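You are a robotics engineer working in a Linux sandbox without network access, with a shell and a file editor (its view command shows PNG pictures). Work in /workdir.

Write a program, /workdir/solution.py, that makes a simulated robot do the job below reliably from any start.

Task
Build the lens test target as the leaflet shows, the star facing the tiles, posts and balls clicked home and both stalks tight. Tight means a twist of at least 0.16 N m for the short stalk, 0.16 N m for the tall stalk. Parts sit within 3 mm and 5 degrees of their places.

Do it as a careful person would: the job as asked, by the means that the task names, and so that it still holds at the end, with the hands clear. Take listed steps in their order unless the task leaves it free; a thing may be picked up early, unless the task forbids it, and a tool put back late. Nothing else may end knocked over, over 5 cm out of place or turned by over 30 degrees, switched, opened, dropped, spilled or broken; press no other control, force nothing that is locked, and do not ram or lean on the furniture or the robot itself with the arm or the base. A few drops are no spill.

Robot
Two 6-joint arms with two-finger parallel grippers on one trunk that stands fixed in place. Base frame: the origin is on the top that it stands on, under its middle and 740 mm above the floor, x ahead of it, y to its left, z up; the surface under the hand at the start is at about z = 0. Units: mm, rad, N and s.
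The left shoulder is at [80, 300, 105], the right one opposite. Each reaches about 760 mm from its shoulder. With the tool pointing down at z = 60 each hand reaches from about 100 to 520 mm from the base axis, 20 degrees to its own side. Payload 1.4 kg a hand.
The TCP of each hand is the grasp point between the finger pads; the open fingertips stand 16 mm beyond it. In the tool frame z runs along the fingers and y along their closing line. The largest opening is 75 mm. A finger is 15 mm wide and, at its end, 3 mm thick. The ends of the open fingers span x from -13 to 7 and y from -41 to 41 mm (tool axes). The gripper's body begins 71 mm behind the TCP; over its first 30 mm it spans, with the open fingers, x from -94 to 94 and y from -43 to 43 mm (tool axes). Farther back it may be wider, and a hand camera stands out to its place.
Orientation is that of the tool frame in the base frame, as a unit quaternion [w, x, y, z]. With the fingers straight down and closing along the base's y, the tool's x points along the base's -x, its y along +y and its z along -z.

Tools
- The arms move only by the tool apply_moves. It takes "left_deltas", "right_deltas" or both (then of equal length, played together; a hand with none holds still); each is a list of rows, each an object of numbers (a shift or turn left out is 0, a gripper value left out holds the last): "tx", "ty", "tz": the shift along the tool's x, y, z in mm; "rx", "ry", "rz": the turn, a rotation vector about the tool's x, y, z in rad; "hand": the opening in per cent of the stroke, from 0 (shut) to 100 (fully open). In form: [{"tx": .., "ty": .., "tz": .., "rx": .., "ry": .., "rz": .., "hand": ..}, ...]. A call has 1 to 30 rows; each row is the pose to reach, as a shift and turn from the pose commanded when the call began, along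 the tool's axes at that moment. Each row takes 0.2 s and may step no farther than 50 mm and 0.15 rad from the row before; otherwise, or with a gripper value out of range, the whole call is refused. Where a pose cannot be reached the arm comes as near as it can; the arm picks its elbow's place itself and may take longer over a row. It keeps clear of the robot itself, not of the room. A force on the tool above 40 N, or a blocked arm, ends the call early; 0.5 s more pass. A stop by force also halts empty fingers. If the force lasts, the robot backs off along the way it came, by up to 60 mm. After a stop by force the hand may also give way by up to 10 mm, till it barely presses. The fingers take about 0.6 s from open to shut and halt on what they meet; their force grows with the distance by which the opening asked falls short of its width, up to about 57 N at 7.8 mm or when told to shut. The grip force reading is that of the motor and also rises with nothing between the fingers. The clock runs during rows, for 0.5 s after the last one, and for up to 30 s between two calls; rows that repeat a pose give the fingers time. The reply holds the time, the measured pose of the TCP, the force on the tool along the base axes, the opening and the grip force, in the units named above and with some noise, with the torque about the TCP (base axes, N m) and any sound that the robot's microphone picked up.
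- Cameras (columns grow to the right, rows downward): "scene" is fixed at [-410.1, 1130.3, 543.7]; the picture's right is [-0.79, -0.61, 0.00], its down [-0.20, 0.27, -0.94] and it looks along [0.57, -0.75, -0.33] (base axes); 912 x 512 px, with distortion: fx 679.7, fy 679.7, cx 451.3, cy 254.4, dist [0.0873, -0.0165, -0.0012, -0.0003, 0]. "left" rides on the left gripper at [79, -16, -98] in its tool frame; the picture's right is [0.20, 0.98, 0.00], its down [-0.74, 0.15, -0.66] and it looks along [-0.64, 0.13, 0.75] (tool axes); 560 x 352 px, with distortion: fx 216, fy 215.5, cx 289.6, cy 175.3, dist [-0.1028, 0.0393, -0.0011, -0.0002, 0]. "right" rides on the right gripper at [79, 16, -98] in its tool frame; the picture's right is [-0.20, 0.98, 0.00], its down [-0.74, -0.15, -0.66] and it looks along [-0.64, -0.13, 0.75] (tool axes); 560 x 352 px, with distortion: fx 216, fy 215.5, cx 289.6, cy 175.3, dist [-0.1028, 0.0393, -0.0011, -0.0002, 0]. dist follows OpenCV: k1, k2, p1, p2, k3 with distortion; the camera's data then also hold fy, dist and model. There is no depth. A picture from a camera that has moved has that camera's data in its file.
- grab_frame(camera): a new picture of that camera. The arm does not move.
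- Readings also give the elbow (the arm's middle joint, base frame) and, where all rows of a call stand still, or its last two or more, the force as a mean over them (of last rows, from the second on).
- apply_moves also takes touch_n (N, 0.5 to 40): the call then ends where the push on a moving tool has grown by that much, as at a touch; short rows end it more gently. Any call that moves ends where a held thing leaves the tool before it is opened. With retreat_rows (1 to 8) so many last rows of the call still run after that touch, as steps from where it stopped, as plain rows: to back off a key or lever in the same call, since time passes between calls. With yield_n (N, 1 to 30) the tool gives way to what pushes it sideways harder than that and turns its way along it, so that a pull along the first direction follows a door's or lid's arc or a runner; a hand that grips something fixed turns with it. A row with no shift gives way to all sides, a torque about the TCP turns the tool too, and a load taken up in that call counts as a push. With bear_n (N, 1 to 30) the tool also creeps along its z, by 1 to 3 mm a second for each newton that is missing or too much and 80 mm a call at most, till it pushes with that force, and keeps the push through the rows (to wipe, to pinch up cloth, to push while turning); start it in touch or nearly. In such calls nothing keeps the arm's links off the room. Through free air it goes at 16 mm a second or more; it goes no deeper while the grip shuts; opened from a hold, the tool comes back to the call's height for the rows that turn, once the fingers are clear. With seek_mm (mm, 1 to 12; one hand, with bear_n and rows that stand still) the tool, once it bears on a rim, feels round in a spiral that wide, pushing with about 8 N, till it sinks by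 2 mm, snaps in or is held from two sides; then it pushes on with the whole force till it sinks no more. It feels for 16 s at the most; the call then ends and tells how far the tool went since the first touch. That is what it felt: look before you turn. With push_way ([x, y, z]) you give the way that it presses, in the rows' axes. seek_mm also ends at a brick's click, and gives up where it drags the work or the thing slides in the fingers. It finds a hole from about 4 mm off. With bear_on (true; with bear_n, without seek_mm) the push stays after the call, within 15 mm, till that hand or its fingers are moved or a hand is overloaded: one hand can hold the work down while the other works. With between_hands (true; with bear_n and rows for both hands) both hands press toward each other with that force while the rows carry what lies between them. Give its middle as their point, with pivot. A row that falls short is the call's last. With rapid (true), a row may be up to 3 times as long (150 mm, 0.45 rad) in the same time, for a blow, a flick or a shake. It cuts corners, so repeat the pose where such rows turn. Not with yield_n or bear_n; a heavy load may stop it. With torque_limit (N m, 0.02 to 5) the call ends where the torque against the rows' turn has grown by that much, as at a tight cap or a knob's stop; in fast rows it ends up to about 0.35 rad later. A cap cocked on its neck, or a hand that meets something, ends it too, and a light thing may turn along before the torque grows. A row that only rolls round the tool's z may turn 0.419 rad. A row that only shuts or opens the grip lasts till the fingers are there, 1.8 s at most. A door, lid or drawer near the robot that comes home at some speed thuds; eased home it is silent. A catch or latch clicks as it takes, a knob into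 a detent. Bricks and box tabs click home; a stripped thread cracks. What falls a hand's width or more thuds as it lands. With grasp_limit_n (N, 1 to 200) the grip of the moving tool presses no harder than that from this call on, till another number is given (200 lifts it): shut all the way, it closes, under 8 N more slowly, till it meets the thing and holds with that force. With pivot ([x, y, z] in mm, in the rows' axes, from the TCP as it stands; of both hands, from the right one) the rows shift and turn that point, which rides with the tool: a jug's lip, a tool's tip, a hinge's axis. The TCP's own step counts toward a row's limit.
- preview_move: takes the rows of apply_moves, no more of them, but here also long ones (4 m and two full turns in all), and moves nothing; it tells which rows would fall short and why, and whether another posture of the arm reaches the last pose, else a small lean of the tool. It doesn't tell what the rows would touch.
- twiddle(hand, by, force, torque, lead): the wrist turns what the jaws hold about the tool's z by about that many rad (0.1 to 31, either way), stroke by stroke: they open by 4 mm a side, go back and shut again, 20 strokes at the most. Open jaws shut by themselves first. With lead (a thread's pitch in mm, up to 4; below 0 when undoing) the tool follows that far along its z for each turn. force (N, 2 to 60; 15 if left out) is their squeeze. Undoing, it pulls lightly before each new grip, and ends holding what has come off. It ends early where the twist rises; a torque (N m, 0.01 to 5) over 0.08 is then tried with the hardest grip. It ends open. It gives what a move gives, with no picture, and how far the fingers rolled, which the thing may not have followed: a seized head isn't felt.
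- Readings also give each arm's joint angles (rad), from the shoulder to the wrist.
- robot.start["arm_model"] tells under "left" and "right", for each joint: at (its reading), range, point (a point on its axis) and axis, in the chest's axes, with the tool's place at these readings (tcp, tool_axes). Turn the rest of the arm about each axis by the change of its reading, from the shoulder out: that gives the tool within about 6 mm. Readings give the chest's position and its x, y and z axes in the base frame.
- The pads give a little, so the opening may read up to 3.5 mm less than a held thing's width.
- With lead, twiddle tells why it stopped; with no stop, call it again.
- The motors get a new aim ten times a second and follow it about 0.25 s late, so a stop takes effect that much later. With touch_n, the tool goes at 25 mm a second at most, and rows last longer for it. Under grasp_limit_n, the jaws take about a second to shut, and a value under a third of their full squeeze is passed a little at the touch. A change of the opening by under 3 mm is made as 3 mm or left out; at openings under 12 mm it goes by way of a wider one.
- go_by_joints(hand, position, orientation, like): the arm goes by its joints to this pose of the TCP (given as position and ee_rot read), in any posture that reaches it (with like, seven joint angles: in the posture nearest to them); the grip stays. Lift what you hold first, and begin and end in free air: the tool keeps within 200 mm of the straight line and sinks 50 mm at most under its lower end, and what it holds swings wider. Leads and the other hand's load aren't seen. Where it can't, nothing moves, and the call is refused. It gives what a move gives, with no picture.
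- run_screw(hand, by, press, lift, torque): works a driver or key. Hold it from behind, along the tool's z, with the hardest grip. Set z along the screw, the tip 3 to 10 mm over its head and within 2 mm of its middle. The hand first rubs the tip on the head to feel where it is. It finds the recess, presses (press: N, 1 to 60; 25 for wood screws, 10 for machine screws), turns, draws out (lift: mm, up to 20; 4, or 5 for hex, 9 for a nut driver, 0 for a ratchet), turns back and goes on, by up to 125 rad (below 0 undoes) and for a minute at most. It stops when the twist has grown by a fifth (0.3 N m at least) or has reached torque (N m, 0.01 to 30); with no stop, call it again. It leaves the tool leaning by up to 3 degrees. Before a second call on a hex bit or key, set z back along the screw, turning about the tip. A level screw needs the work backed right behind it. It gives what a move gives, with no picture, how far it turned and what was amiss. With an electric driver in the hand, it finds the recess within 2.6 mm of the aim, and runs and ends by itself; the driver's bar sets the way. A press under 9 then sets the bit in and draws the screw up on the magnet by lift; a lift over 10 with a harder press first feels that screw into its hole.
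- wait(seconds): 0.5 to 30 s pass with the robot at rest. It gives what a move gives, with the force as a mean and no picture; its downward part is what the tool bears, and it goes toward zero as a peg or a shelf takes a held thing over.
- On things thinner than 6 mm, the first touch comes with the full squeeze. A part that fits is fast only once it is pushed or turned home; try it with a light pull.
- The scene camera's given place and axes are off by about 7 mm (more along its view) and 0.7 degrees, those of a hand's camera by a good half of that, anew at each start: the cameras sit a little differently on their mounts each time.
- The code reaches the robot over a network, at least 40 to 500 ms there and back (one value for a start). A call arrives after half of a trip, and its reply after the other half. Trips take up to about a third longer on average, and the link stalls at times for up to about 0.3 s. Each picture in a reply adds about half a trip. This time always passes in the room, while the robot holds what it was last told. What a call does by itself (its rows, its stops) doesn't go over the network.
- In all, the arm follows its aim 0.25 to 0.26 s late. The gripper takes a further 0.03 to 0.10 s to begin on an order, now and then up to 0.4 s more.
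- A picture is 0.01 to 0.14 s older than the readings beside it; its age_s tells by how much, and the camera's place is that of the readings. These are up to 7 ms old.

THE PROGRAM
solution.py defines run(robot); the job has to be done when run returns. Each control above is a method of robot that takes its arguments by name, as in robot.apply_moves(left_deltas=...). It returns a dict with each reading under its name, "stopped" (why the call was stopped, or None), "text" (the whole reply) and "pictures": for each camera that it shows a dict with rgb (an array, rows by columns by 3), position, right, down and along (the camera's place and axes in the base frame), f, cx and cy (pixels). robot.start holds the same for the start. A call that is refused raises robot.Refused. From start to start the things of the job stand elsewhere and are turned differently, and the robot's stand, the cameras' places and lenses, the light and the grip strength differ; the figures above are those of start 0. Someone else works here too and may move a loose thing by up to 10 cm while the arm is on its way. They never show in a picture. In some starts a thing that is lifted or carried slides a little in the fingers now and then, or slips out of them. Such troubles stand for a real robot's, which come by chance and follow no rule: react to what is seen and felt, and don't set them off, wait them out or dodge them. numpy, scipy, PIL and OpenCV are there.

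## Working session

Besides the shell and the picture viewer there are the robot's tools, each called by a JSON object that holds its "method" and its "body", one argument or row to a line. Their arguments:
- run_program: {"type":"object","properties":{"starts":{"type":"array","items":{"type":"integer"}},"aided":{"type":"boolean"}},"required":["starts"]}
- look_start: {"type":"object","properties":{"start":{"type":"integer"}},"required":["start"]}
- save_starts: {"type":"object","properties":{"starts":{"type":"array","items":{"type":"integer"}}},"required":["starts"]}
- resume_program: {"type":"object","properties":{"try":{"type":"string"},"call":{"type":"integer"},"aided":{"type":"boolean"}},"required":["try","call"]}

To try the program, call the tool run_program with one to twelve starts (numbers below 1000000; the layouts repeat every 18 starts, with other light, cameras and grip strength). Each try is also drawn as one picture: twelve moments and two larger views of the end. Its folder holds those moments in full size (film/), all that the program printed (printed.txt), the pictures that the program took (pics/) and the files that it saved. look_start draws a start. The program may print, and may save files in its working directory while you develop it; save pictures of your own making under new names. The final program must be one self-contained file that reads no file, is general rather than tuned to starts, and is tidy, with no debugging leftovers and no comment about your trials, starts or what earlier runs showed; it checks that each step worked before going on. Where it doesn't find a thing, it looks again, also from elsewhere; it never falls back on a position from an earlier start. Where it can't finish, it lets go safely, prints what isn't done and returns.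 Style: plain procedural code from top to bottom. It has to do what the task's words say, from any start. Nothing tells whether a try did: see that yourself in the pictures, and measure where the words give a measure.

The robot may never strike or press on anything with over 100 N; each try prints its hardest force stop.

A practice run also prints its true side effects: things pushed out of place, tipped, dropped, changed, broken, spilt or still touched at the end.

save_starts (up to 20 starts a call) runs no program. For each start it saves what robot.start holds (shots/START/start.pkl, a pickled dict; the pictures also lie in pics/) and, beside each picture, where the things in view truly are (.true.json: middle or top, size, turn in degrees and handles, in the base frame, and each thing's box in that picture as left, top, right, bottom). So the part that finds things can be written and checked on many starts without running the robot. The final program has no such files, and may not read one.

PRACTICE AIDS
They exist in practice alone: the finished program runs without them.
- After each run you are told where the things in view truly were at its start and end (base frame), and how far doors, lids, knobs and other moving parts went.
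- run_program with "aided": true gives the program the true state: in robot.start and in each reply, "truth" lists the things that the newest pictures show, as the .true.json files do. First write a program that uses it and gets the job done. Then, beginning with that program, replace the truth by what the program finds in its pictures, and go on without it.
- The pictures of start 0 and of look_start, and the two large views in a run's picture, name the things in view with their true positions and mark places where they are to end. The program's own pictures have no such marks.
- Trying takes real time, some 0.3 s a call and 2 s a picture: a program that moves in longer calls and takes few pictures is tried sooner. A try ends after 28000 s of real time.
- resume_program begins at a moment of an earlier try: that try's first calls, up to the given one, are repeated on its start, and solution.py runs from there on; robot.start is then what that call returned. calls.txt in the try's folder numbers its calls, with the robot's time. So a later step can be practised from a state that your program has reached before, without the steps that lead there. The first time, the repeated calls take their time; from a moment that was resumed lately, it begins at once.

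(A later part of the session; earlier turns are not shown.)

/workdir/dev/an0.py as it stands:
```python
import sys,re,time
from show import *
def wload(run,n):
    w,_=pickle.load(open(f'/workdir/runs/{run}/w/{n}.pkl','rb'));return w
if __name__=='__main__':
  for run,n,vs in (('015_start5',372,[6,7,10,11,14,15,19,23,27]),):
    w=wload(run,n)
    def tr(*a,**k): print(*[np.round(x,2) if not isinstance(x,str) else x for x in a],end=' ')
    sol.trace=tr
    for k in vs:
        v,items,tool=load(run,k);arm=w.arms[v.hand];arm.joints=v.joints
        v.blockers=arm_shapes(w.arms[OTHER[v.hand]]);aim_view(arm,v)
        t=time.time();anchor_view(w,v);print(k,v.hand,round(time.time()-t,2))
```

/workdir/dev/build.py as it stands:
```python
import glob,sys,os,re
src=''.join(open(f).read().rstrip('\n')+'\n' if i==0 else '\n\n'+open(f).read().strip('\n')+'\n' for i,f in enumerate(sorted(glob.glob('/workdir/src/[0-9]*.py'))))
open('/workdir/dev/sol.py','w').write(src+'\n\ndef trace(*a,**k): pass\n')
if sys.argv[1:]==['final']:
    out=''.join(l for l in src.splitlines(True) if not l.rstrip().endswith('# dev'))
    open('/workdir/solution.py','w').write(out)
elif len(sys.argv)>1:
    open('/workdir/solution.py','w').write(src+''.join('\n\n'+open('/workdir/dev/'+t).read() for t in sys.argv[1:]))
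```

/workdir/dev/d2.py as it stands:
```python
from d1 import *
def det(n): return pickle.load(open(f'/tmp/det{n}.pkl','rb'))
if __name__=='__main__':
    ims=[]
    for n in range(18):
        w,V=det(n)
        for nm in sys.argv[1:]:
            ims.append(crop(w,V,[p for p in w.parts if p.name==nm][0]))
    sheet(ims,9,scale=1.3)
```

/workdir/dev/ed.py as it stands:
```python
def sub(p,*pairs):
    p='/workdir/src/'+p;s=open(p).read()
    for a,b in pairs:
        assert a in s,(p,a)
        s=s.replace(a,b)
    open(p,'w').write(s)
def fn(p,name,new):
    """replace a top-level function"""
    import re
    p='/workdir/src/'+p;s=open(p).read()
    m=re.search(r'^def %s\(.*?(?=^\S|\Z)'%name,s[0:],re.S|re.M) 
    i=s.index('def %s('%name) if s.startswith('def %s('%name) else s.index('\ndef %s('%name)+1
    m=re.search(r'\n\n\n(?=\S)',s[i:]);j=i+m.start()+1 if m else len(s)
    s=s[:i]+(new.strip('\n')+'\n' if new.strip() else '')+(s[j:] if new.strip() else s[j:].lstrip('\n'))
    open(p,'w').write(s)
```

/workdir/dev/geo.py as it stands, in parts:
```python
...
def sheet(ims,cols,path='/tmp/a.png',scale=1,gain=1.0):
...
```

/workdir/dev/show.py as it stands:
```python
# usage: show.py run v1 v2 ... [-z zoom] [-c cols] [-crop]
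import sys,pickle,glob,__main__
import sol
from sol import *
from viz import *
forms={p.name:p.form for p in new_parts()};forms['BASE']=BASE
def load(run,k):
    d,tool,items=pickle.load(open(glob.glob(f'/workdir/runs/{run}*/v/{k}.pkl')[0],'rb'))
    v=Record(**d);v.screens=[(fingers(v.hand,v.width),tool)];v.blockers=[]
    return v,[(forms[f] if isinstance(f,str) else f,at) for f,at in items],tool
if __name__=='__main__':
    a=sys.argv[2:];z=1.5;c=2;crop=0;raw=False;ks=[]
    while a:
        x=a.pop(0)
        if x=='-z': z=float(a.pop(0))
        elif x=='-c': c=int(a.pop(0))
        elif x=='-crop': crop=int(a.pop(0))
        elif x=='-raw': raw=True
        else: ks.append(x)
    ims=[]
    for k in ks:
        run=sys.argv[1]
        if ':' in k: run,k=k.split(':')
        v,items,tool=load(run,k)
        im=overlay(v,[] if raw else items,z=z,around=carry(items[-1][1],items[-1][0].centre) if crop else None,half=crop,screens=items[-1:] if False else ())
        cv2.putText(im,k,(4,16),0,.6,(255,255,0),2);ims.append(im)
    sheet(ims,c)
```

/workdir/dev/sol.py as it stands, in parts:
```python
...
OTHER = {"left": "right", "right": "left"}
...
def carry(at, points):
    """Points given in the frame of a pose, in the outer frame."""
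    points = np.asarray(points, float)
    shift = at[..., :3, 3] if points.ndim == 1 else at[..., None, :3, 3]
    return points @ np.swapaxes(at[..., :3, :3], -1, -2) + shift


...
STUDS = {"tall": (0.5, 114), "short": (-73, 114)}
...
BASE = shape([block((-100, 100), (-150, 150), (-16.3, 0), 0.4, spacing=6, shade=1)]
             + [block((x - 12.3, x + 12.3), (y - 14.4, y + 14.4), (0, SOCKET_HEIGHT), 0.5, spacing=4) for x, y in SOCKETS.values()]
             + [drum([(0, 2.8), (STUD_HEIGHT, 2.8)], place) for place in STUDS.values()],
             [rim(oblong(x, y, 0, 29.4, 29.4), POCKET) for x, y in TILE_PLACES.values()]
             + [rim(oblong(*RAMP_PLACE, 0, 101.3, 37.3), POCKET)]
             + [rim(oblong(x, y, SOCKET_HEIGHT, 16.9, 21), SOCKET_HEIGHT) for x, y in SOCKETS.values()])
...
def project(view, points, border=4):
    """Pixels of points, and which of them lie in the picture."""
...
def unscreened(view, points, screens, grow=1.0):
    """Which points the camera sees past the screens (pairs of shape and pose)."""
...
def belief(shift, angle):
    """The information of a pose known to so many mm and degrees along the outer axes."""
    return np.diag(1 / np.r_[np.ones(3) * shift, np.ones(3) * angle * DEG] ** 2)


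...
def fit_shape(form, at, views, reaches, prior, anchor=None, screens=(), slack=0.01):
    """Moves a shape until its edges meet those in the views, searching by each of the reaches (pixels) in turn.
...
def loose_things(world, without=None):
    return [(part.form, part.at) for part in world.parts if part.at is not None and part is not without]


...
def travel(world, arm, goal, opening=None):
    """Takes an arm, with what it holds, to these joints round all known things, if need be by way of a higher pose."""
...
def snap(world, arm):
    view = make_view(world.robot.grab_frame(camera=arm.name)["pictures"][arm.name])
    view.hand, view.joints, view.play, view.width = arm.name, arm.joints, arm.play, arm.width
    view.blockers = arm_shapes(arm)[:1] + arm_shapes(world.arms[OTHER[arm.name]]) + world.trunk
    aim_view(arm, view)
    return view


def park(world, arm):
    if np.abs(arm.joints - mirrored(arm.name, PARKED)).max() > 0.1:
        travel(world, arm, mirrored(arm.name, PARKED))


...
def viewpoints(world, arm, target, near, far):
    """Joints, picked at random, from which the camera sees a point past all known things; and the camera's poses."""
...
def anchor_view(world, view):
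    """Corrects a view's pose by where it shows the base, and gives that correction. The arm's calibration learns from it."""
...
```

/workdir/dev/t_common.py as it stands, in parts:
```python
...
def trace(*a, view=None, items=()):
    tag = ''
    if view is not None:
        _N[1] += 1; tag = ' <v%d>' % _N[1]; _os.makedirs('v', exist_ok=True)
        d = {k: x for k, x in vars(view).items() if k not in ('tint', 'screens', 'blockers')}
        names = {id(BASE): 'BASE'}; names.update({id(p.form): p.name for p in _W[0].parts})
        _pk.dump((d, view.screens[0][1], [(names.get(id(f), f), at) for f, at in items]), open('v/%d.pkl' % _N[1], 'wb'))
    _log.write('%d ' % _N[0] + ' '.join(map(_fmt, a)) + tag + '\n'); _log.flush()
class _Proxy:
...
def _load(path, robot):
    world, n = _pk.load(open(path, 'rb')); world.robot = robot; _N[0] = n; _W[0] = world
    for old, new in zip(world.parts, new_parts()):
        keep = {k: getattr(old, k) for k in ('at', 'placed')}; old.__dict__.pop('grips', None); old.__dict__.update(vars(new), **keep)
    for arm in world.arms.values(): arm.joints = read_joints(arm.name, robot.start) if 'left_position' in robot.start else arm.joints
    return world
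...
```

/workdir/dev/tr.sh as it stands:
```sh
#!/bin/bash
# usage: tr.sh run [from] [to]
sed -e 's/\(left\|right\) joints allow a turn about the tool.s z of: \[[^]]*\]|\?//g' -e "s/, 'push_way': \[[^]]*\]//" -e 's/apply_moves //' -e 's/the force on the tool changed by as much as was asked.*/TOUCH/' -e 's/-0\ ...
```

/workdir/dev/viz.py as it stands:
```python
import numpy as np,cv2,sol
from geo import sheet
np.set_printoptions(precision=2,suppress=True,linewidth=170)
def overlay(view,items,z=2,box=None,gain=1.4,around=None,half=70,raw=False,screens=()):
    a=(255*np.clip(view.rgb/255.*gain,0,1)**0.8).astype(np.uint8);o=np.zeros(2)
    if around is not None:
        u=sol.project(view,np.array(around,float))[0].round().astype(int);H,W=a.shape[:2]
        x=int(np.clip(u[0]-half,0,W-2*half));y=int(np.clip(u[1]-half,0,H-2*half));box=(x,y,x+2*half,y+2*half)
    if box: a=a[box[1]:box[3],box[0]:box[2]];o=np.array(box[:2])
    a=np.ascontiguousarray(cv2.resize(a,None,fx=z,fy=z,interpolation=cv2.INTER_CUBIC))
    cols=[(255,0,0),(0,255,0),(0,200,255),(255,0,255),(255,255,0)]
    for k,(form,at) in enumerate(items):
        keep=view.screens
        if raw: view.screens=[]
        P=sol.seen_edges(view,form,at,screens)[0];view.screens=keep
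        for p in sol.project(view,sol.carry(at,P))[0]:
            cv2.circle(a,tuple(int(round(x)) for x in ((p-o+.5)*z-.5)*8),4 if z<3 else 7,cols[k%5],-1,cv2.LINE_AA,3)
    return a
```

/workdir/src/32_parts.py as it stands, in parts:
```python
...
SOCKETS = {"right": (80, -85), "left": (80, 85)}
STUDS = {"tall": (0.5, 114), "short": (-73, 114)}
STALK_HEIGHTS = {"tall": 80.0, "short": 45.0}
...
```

```bash
cd /workdir/dev; export OMP_NUM_THREADS=1; ./tr.sh 016_start5 | grep -v "settle\|> {'torque\|first" ; python3 show.py 016_start5 1 -z 10 -crop 40 -c 1 -raw
```

```text
378 under <v1>
385 base 0.69 471 [-0.4 0 -1.3 0.2 0.2 0] <v2>
385 base 0.66 370 [0.7 -3.4 -0.2 -0.1 -0.1 -0.4] <v3>
385 in hand 0.74 176 [0 -1.1 2.3 -2.4 -0.5 0] free 0.74 [-0.1 -1.1 2.3 -2.4 -0.5 0] <v4>
385 witness <v5>
385   creep [0.2 3.6 -7.6 1.9 0.2 0]
386   creep [0.8 1.8 -2.9 0.9 0.1 0.4]
387   creep [0.0 0.6 -1.5 0.1 0 0.5]
390 base 0.69 455 [-0.1 0.5 -1.4 0.3 0.2 0] <v6>
390 base 0.71 347 [0.6 -3.4 -0.2 -0.1 -0.1 -0.4] <v7>
390 in hand 0.69 177 [-0.1 -1.2 2.0 -2.3 -0.4 0] free 0.69 [-0.1 -1.2 2.1 -2.3 -0.4 0] <v8>
390 witness <v9>
390 == saved ready
390   creep [-0.2 0 -0.6 -0.1 -0.1 0]
391 over [-0.2 0.3 13.0 0.2 0.1 0.1] F [1.0 -0.1 1.6] -> 12.98
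391   creep [0.2 -0.3 -1.0 -0.2 -0.1 -0.1]
392 over [-0.7 0.3 11.6 0.2 0.2 0.1] F [2.3 -1.1 0.9] -> 11.58
392   creep [0.7 -0.3 -2.6 -0.2 -0.2 -0.1]
393 over [0.1 0.1 10.1 0.1 0.1 0.2] F [7.2 -5.3 5.6] -> 10.98
393   creep [-0.1 -0.1 -4.1 -0.1 -0.1 -0.2]
394 over [0.7 0.3 9.2 -0.1 -0.4 0.2] F [3.6 -4.5 12.0] -> 11.68
396 base 0.70 462 [0.9 0.7 -2.2 0.3 0.2 0.2] <v10>
396 base 0.70 343 [0.6 -3.3 -0.2 0 -0.1 -0.4] <v11>
396 in hand 0.67 178 [-0.1 -1.2 2.1 -2.4 -0.4 0] free 0.67 [-0.1 -1.2 2.1 -2.4 -0.4 0] <v12>
396 witness <v13>
396 range [0.0 -65.0]
397 stroke 0 M [-16.0 3.0 5.0] None
397 over [2.2 2.7 9.3 0.9 -0.7 -29.2] F [2.3 -2.7 10.6] -> 11.63
398 stroke 0 M [-9.0 9.0 8.0] None
398 over [5.6 2.8 9.5 1.2 -0.8 -64.2] F [1.2 -2.8 9.9] -> 11.93
399 over [5.9 3.1 10.0 1.5 -0.8 -64.2] F [1.1 -0.4 1.3] -> 10.01
401 base 0.69 450 [0 0.8 -1.6 0.2 0.3 0.1] <v14>
401 stalk 0.12 [-4.1 -4.5 9.9] 5.49 <v15>
402 base 0.70 335 [0.8 -3.4 -0.1 -0.1 -0.1 -0.5] <v16>
402 stalk 0.24 [1.4 -0.6 8.3] 0.60 <v17>
404 stroke 1 M [2.0 1.0 3.0] None
404 over [-0.1 1.1 6.3 -0.1 0.3 -29.4] F [4.5 -3.5 2.1] -> 6.31
405 stroke 1 M [4.0 -1.0 3.0] None
405 over [0.7 0.8 6.3 0 0.3 -64.5] F [2.9 -2.9 1.9] -> 6.25
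406 over [0.5 0.3 6.4 0 0.2 -64.6] F [3.1 -2.6 1.2] -> 6.45
409 stroke 2 M [6.0 6.0 2.0] None
409 over [-0.6 1.4 7.1 0.1 0.2 -29.3] F [5.7 -3.9 0.9] -> 7.08
410 stroke 2 M [10.0 2.0 6.0] None
410 over [0.0 0.6 7.0 0 0.3 -64.4] F [4.1 -3.2 1.5] -> 7.05
411 over [-0.4 0.2 6.8 0 0 -64.6] F [4.6 -1.2 1.8] -> 6.75
414 stroke 3 M [1.0 5.0 5.0] None
414 over [0.0 0.7 6.2 0 0.4 -29.6] F [5.9 -2.3 1.8] -> 6.18
415 stroke 3 M [7.0 5.0 2.0] None
415 over [0.5 0.5 5.8 0 0.4 -64.5] F [5.3 -3.4 1.8] -> 5.85
416 over [-0.3 0.6 6.1 0 0.4 -64.7] F [3.4 -3.0 0.6] -> 6.05
418 base 0.69 450 [-0.1 0.6 -1.4 0.4 0.1 0] <v18>
418 stalk 0.11 [-3.9 -4.3 11.6] 5.62 <v19>
419 base 0.70 342 [0.7 -3.3 0 -0.1 -0.1 -0.4] <v20>
419 stalk 0.24 [1.7 -1.2 8.2] 0.79 <v21>
421 stroke 4 M [-5.0 5.0 5.0] None
421 over [-0.3 0.1 5.7 -0.1 0.1 -29.2] F [5.8 -3.4 1.0] -> 5.68
422 stroke 4 M [1.0 0 5.0] None
422 over [0.7 0.7 7.0 -0.1 0 -64.6] F [3.7 -3.4 1.4] -> 6.97
423 over [0.7 0.7 6.7 -0.1 0.2 -64.8] F [-2.0 -0.1 -1.6] -> 6.67
426 stroke 5 M [-1.0 -1.0 6.0] None
426 over [0.8 0.6 6.1 -0.2 0.1 -29.0] F [4.4 -2.3 0.8] -> 6.10
427 stroke 5 M [1.0 6.0 7.0] None
427 over [0.1 0.3 6.2 0 0.1 -64.6] F [5.1 -3.8 1.3] -> 6.15
428 over [1.0 -0.1 7.2 0 0 -64.7] F [-2.8 2.0 -1.7] -> 7.25
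431 stroke 6 M [-1.0 1.0 6.0] None
431 over [-0.7 0.6 5.7 -0.1 0.1 -29.4] F [4.4 -2.7 0.5] -> 5.68
432 stroke 6 M [-1.0 1.0 3.0] None
432 over [-0.5 1.0 6.2 0 0.6 -64.5] F [3.0 -3.7 1.3] -> 6.15
433 over [0.1 1.0 6.4 0.1 0.3 -64.7] F [3.0 -3.5 0.8] -> 6.44
435 base 0.69 449 [-0.1 0.5 -1.0 0.2 0.2 0.2] <v22>
435 stalk 0.10 [-3.8 -4.9 12.2] 5.45 <v23>
436 base 0.69 342 [0.5 -3.1 -0.1 -0.1 -0.1 -0.4] <v24>
436 stalk 0.26 [1.7 -0.7 8.0] 0.26 <v25>
438 stroke 7 M [1.0 4.0 9.0] None
438 over [-0.7 1.9 6.7 -0.2 0.2 -29.3] F [4.4 -3.2 0.6] -> 6.72
439 stroke 7 M [6.0 1.0 4.0] None
439 over [0.6 1.0 6.0 -0.1 0.4 -64.5] F [4.4 -4.0 1.9] -> 5.97
440 over [0.7 0.4 6.3 0 0 -64.6] F [3.8 -2.4 0.6] -> 6.25
443 stroke 8 M [3.0 4.0 9.0] None
443 over [-0.3 0.8 5.0 0 0.2 -29.4] F [4.8 -4.7 1.5] -> 4.98
444 stroke 8 M [3.0 7.0 4.0] None
444 over [-0.4 0.1 6.1 -0.1 0.1 -64.7] F [4.4 -3.5 1.9] -> 6.07
445 over [0.5 -0.4 7.3 -0.1 -0.1 -64.7] F [-3.4 2.3 -0.7] -> 7.26
448 stroke 9 M [4.0 1.0 3.0] None
448 over [0 1.0 6.4 -0.1 0 -29.6] F [6.1 -3.9 1.3] -> 6.38
449 stroke 9 M [3.0 2.0 7.0] None
449 over [0.6 0.1 6.8 -0.1 0 -64.4] F [4.2 -4.0 1.7] -> 6.76
450 over [0.4 -0.3 6.6 -0.1 0.1 -64.7] F [-1.3 0.5 -1.3] -> 6.56
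452 base 0.67 451 [-0.3 1.1 -1.4 0.3 0.4 0.2] <v26>
452 stalk 0.11 [-3.7 -4.8 12.2] 5.50 <v27>
453 base 0.69 342 [0.5 -2.9 -0.1 0 -0.1 -0.3] <v28>
453 stalk 0.22 [2.0 -0.7 8.7] 0.31 <v29>
454 == saved end
```

View /tmp/a.png

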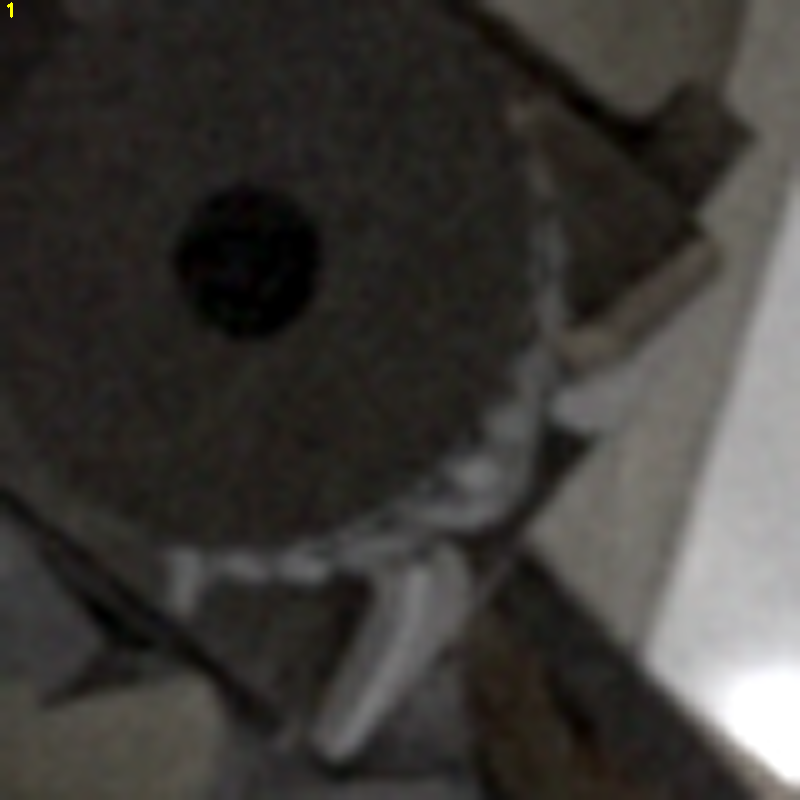

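```bash
cd /workdir/dev; export OMP_NUM_THREADS=1; python3 show.py 016_start5 9 13 17 29 12 15 -z 4 -crop 60 -c 3
```

```text
(no output)
```

View /tmp/a.png

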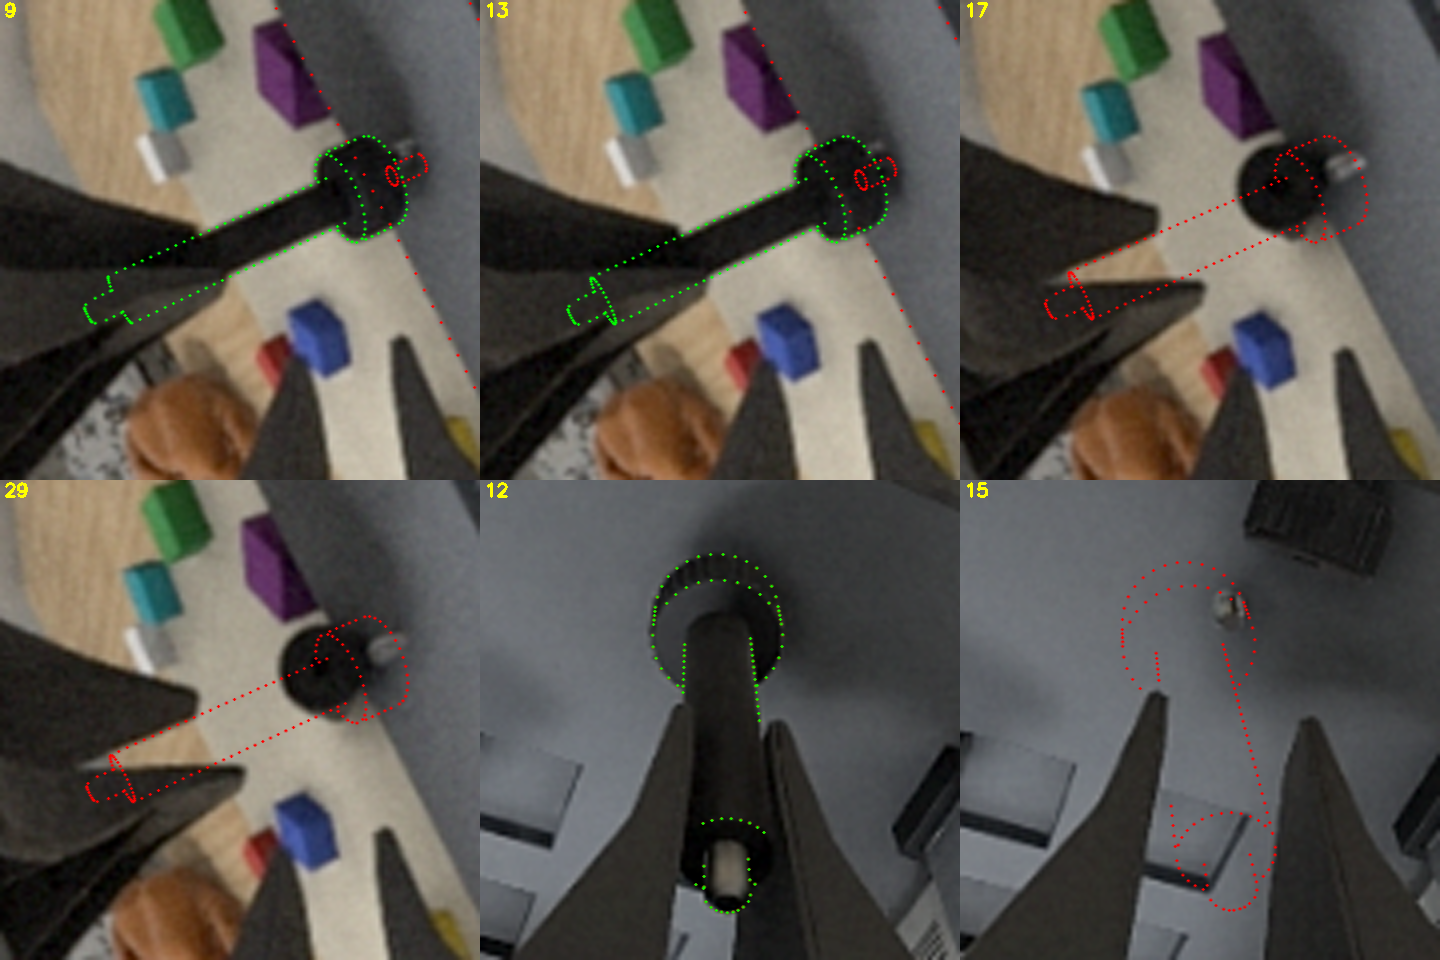

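```bash
cd /workdir/dev; export OMP_NUM_THREADS=1; cat viz.py | head -40; cat > st0.py <<'E'
from an0 import *
import glob
from d2 import det
out=[]
for n in (0,1,5,7,10,3):
    w,V=det(n)
    for name,(x,y) in STUDS.items():
        p=carry(w.base,[x,y,5])
        vs=[v for v in V if project(v,p[None],20)[1][0] and unscreened(v,p[None],v.screens)[0]]
        vs.sort(key=lambda v:np.linalg.norm(v.at[:3,3]-p))
        for v in vs[:2]:
            r=fit_shape(BASE,w.base,[v],(4,3,2),belief(2,0.5))
            out.append(overlay(v,[(BASE,r.at)],z=10,around=p,half=12))
for run,k in (('016_start5',14),('016_start5',16),('016_start5',18),('016_start5',22)):
    v,items,_=load(run,k);out.append(overlay(v,items,z=10,around=carry(items[0][1],[*STUDS['tall'],5]),half=12))
sheet(out,6)
E
python3 st0.py
```

```text
import numpy as np,cv2,sol
from geo import sheet
np.set_printoptions(precision=2,suppress=True,linewidth=170)
def overlay(view,items,z=2,box=None,gain=1.4,around=None,half=70,raw=False,screens=()):
    a=(255*np.clip(view.rgb/255.*gain,0,1)**0.8).astype(np.uint8);o=np.zeros(2)
    if around is not None:
        u=sol.project(view,np.array(around,float))[0].round().astype(int);H,W=a.shape[:2]
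        x=int(np.clip(u[0]-half,0,W-2*half));y=int(np.clip(u[1]-half,0,H-2*half));box=(x,y,x+2*half,y+2*half)
    if box: a=a[box[1]:box[3],box[0]:box[2]];o=np.array(box[:2])
    a=np.ascontiguousarray(cv2.resize(a,None,fx=z,fy=z,interpolation=cv2.INTER_CUBIC))
    cols=[(255,0,0),(0,255,0),(0,200,255),(255,0,255),(255,255,0)]
    for k,(form,at) in enumerate(items):
        keep=view.screens
        if raw: view.screens=[]
        P=sol.seen_edges(view,form,at,screens)[0];view.screens=keep
        for p in sol.project(view,sol.carry(at,P))[0]:
            cv2.circle(a,tuple(int(round(x)) for x in ((p-o+.5)*z-.5)*8),4 if z<3 else 7,cols[k%5],-1,cv2.LINE_AA,3)
    return a
```

View /tmp/a.png

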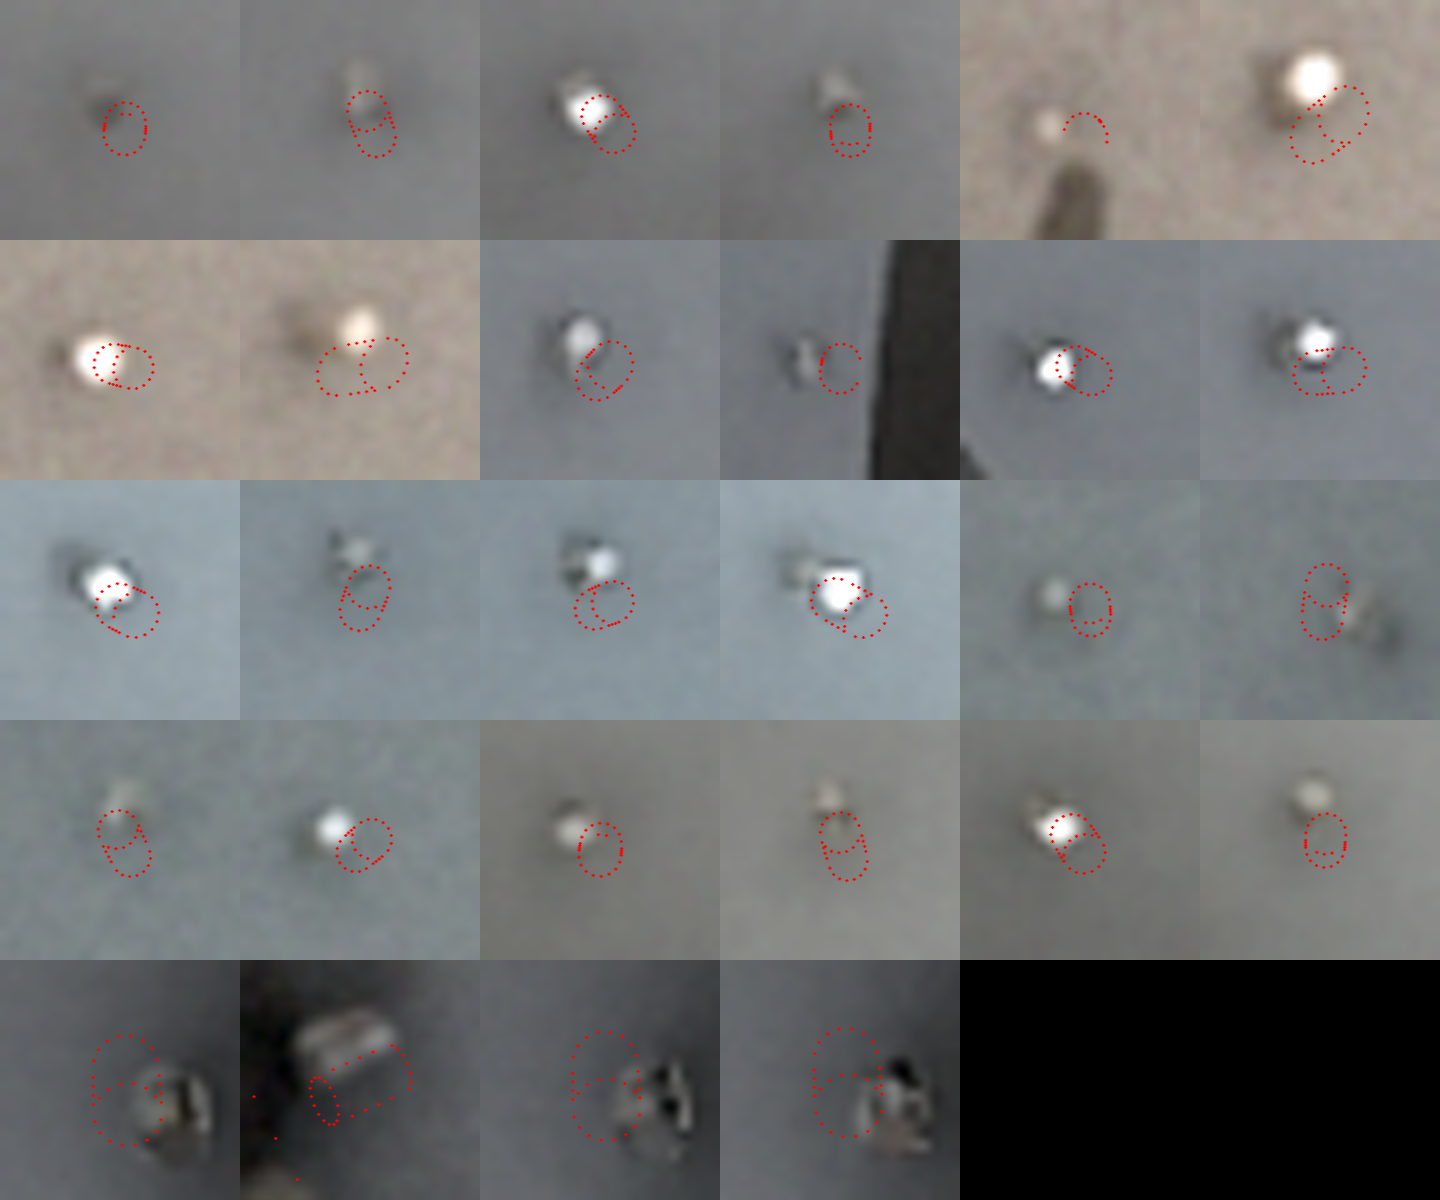

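```bash
cd /workdir/dev; export OMP_NUM_THREADS=1; cat > st1.py <<'E'
from an0 import *
from d2 import det
from scipy.optimize import least_squares
obs={k:[] for k in STUDS}
for n in range(18):
    w,V=det(n)
    for v in V:
        if not project(v,carry(w.base,[[-35,114,5]]),20)[1][0]: continue
        r=fit_shape(BASE,w.base,[v],(4,3,2),belief(2,0.5),None,loose_things(w))
        if r.support<0.55 or r.count<200: continue
        for name,(x,y) in STUDS.items():
            p=carry(r.at,[x+3,y+1,10]);u,ok=project(v,p[None],20)
            if not ok[0] or not unscreened(v,p[None],v.screens)[0]: continue
            g=v.rgb.astype(float).mean(2);i,j=u[0].round().astype(int);P=g[j-6:j+7,i-6:i+7];P=P-np.median(P)
            if P.max()<25: continue
            W=np.clip(P-0.5*P.max(),0,None);yy,xx=np.mgrid[-6:7,-6:7]
            obs[name].append((v,r.at,np.array([i+(W*xx).sum()/W.sum(),j+(W*yy).sum()/W.sum()])))
for name,O in obs.items():
    f=lambda p:np.concatenate([project(v,carry(at,p)[None])[0][0]-u for v,at,u in O])
    r=least_squares(f,[*STUDS[name],10],loss='soft_l1',f_scale=0.3);print(name,len(O),r.x,np.median(np.abs(r.fun)))
E
python3 st1.py
```

```text
tall 94 [  4.26 112.31   4.14] 0.37889614281004924
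short 107 [-69.07 112.32   5.14] 0.48574172476244826
```

```bash
cd /workdir/dev; python3 - <<'E'
from ed import *
sub('32_parts.py',('STUDS = {"tall": (0.5, 114), "short": (-73, 114)}','STUDS = {"tall": (4.2, 112.3), "short": (-69.1, 112.3)}'))
E
cat > t_stud.py <<'E'
import traceback as _tb
def run(robot):
    robot=_Proxy(robot)
    world=_load('/workdir/runs/011_start5/w/52.pkl',robot)
    try:
      for hand in ('left','right'):
        arm=world.arms[hand];park(world,world.arms[OTHER[hand]])
        for name,(x,y) in STUDS.items():
            J,C=viewpoints(world,arm,carry(world.base,[x,y,5]),150,200)
            for j in J[:5]:
                try: travel(world,arm,j,75)
                except Failed: continue
                v=snap(world,arm);anchor_view(world,v)
    except Exception:
        trace(_tb.format_exc().replace('\n','\n%d '%_N[0]))
E
python3 build.py t_common.py t_stud.py
```

```text
(no output)
```

{"method": "resume_program", "body": {
  "try": "011_start5",
  "call": 52
}}

```text
start 5: the program ran to its end; ended at 201 s after 43 calls; force stops 0; side effects: none; picture: runs/017_start5/film.png
truly, at the start (base frame, mm): target base middle [380.0, 30.0, 24.0], turned -90.0 degrees; white tile middle [505.0, 424.0, 17.0], turned -108.0 degrees; grey tile middle [223.0, 254.0, 17.0], turned -27.0 degrees; black tile middle [238.0, 174.0, 17.0], turned 178.0 degrees; teal tile middle [513.0, 369.0, 17.0], turned 149.0 degrees; purple tile middle [443.0, 213.0, 17.0], turned -59.0 degrees; yellow tile middle [290.0, 255.0, 17.0], turned 170.0 degrees; red tile middle [363.0, 416.0, 17.0], turned 8.0 degrees; green tile middle [506.0, 288.0, 17.0], turned -105.0 degrees; blue tile middle [361.0, 329.0, 17.0], turned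 -133.0 degrees; star chart middle [482.0, -240.0, 59.0], turned -90.0 degrees; focus ramp middle [343.0, -325.0, 42.0], turned 88.0 degrees; grooved post middle [420.0, -170.0, 74.0], turned -90.0 degrees; grooved post middle [420.0, -235.0, 74.0], turned -90.0 degrees; short stalk middle [345.0, -170.0, 35.0], turned -90.0 degrees; mirror ball middle [275.0, -183.0, 25.0], turned 77.0 degrees
truly, at the end (base frame, mm): target base middle [380.0, 30.0, 24.0], turned -90.0 degrees; white tile middle [505.0, 424.0, 17.0], turned -108.0 degrees; grey tile middle [223.0, 254.0, 17.0], turned -27.0 degrees; black tile middle [238.0, 174.0, 17.0], turned 178.0 degrees; teal tile middle [513.0, 369.0, 17.0], turned 149.0 degrees; purple tile middle [443.0, 213.0, 17.0], turned -59.0 degrees; yellow tile middle [290.0, 255.0, 17.0], turned 170.0 degrees; red tile middle [363.0, 416.0, 17.0], turned 8.0 degrees; green tile middle [506.0, 288.0, 17.0], turned -105.0 degrees; blue tile middle [361.0, 329.0, 17.0], turned -133.0 degrees; star chart middle [482.0, -240.0, 59.0], turned -90.0 degrees; orange rail middle [200.0, 9.0, 14.0], turned -123.0 degrees; focus ramp middle [343.0, -325.0, 42.0], turned 88.0 degrees; grooved post middle [420.0, -170.0, 74.0], turned -90.0 degrees; grooved post middle [420.0, -235.0, 74.0], turned -90.0 degrees; short stalk middle [345.0, -170.0, 35.0], turned -90.0 degrees
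```

```bash
cd /workdir/dev; export OMP_NUM_THREADS=1; ./tr.sh 017_start5 | grep base | awk '{printf "%s %s | ",$3,$4}'; cat > st2.py <<'E'
from an0 import *
out=[]
for k in range(1,21):
    try: v,items,_=load('017_start5',k)
    except Exception: break
    name='tall' if (k-1)%10<5 else 'short'
    r=fit_shape(BASE,items[0][1],[v],(3,2),belief(2,0.5))
    out.append(overlay(v,[(BASE,r.at)],z=10,around=carry(r.at,[*STUDS[name],5]),half=14))
sheet(out,5)
E
python3 st2.py
```

```text
0.77 443 | 0.69 218 | 0.71 385 | 0.72 529 | 0.76 452 | 0.70 562 | 0.82 232 | 0.77 592 | 0.81 485 | 0.82 518 | 0.66 382 | 0.58 236 | 0.72 446 | 0.70 273 | 0.72 406 | 0.70 400 | 0.67 327 | 0.69 391 | 
```

View /tmp/a.png

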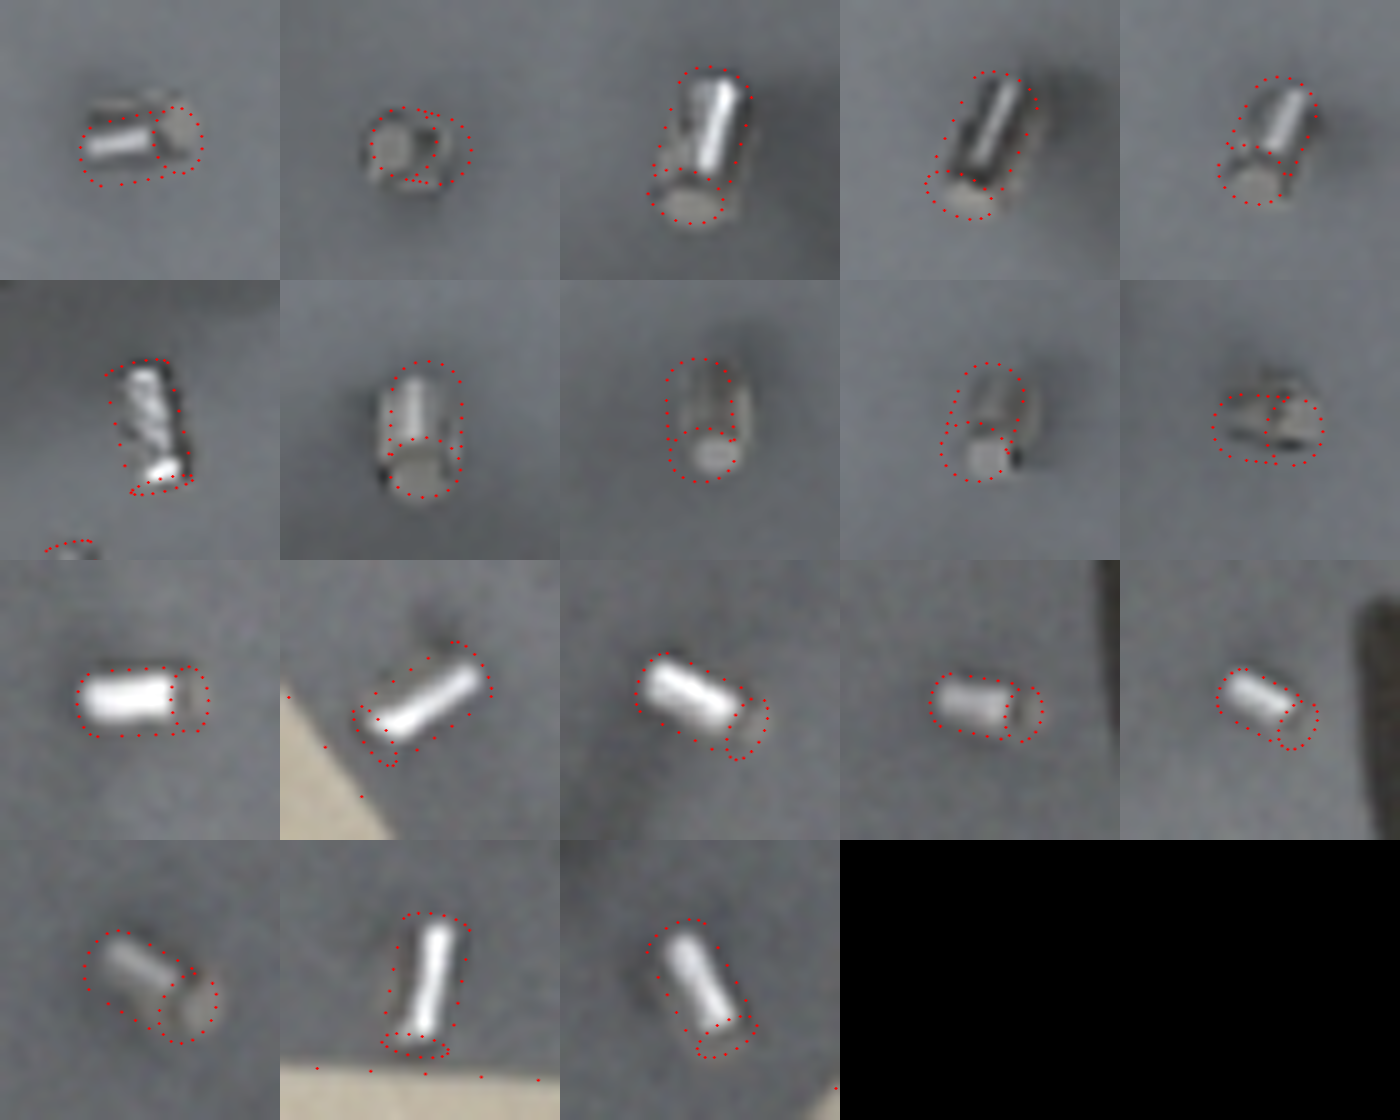

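```bash
cd /workdir/dev; export OMP_NUM_THREADS=1; cat > st3.py <<'E'
from an0 import *
from scipy.optimize import least_squares
off={1:(-.2,-1.3),2:(-1.3,.3),3:(.3,.6),4:(.8,.2),5:(.5,.7),7:(-1,.8),8:(1.3,.1),9:(1.5,.4),10:(.7,-1),16:(.5,.2),15:(0,0),14:(0,0)}
for name in STUDS:
  O=[]
  for k,o in off.items():
    if name!=('tall' if (k-1)%10<5 else 'short'): continue
    v,items,_=load('017_start5',k);r=fit_shape(BASE,items[0][1],[v],(3,2),belief(2,0.5))
    O.append((v,r.at,project(v,carry(r.at,[[*STUDS[name],10]]))[0][0]+o))
  f=lambda p:np.concatenate([project(v,carry(at,p)[None])[0][0]-u for v,at,u in O])
  r=least_squares(f,[*STUDS[name],10]);print(name,len(O),r.x,r.fun)
E
python3 st3.py; grep -h -i "stud\|stalk" /workdir/shots/0/pics/*.true.json | head; python3 - <<'E'
import json,glob
for f in glob.glob('/workdir/start0/pics/*.json')+glob.glob('/workdir/shots/0/pics/*scene.true.json'):
    d=json.load(open(f));print(f,str(d)[:600])
E
```

```text
tall 7 [  5.07 112.58   9.6 ] [ 0.24  0.42  0.39 -0.1   0.13 -0.11  0.43 -0.03  0.01 -0.01  0.34 -0.08  0.27  0.11]
short 5 [-67.99 112.61   9.65] [-0.04 -0.19  0.04 -0.19 -0.25  0.12 -0.09 -0.09  0.26  0.04]
/workdir/start0/pics/000_left.json {'position': [320.2, 280.7, 222.5], 'right': [-0.2099, 0.9777, -0.0048], 'down': [0.7333, 0.1606, 0.6608], 'along': [0.6468, 0.1353, -0.7506], 'f': 216.0, 'cx': 289.6, 'cy': 175.3, 'fy': 215.5, 'dist': [-0.1028, 0.0393, -0.0011, -0.0002, 0], 'model': 'radial', 'age_s': 0.084}
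/workdir/start0/pics/000_scene.json {'position': [-410.1, 1130.3, 543.7], 'right': [-0.7947, -0.607, 0.0], 'down': [-0.2024, 0.265, -0.9428], 'along': [0.5723, -0.7492, -0.3335], 'f': 679.7, 'cx': 451.3, 'cy': 254.4, 'fy': 679.7, 'dist': [0.0873, -0.0165, -0.0012, -0.0003, 0], 'model': 'radial', 'age_s': 0.102}
/workdir/start0/pics/000_right.json {'position': [320.3, -282.0, 228.0], 'right': [0.2067, 0.9784, 0.0076], 'down': [0.7341, -0.1602, 0.6599], 'along': [0.6468, -0.1307, -0.7513], 'f': 216.0, 'cx': 289.6, 'cy': 175.3, 'fy': 215.5, 'dist': [-0.1028, 0.0393, -0.0011, -0.0002, 0], 'model': 'radial', 'age_s': 0.107}
/workdir/shots/0/pics/000_scene.true.json {'time_s': 0.0, 'things': [{'name': 'target base', 'centre': [380.0, 130.0, 24.0], 'size': [300.0, 200.0, 32.0], 'yaw': -90.0, 'tilt': 0, 'foot_top_z': [8.0, 40.0], 'box': [350, 255, 489, 332]}, {'name': 'white tile', 'centre': [458.0, 528.0, 17.0], 'size': [28.0, 28.0, 18.0], 'yaw': 34.0, 'tilt': 0, 'foot_top_z': [8.0, 26.0], 'box': [238, 343, 261, 362]}, {'name': 'grey tile', 'centre': [237.0, 502.0, 17.0], 'size': [28.0, 28.0, 18.0], 'yaw': 172.0, 'tilt': 0, 'foot_top_z': [8.0, 26.0], 'box': [345, 377, 371, 401]}, {'name': 'black tile', 'centre': [396.0, 419.0, 17.0], 'size': [28.0, 28.0, 1
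```

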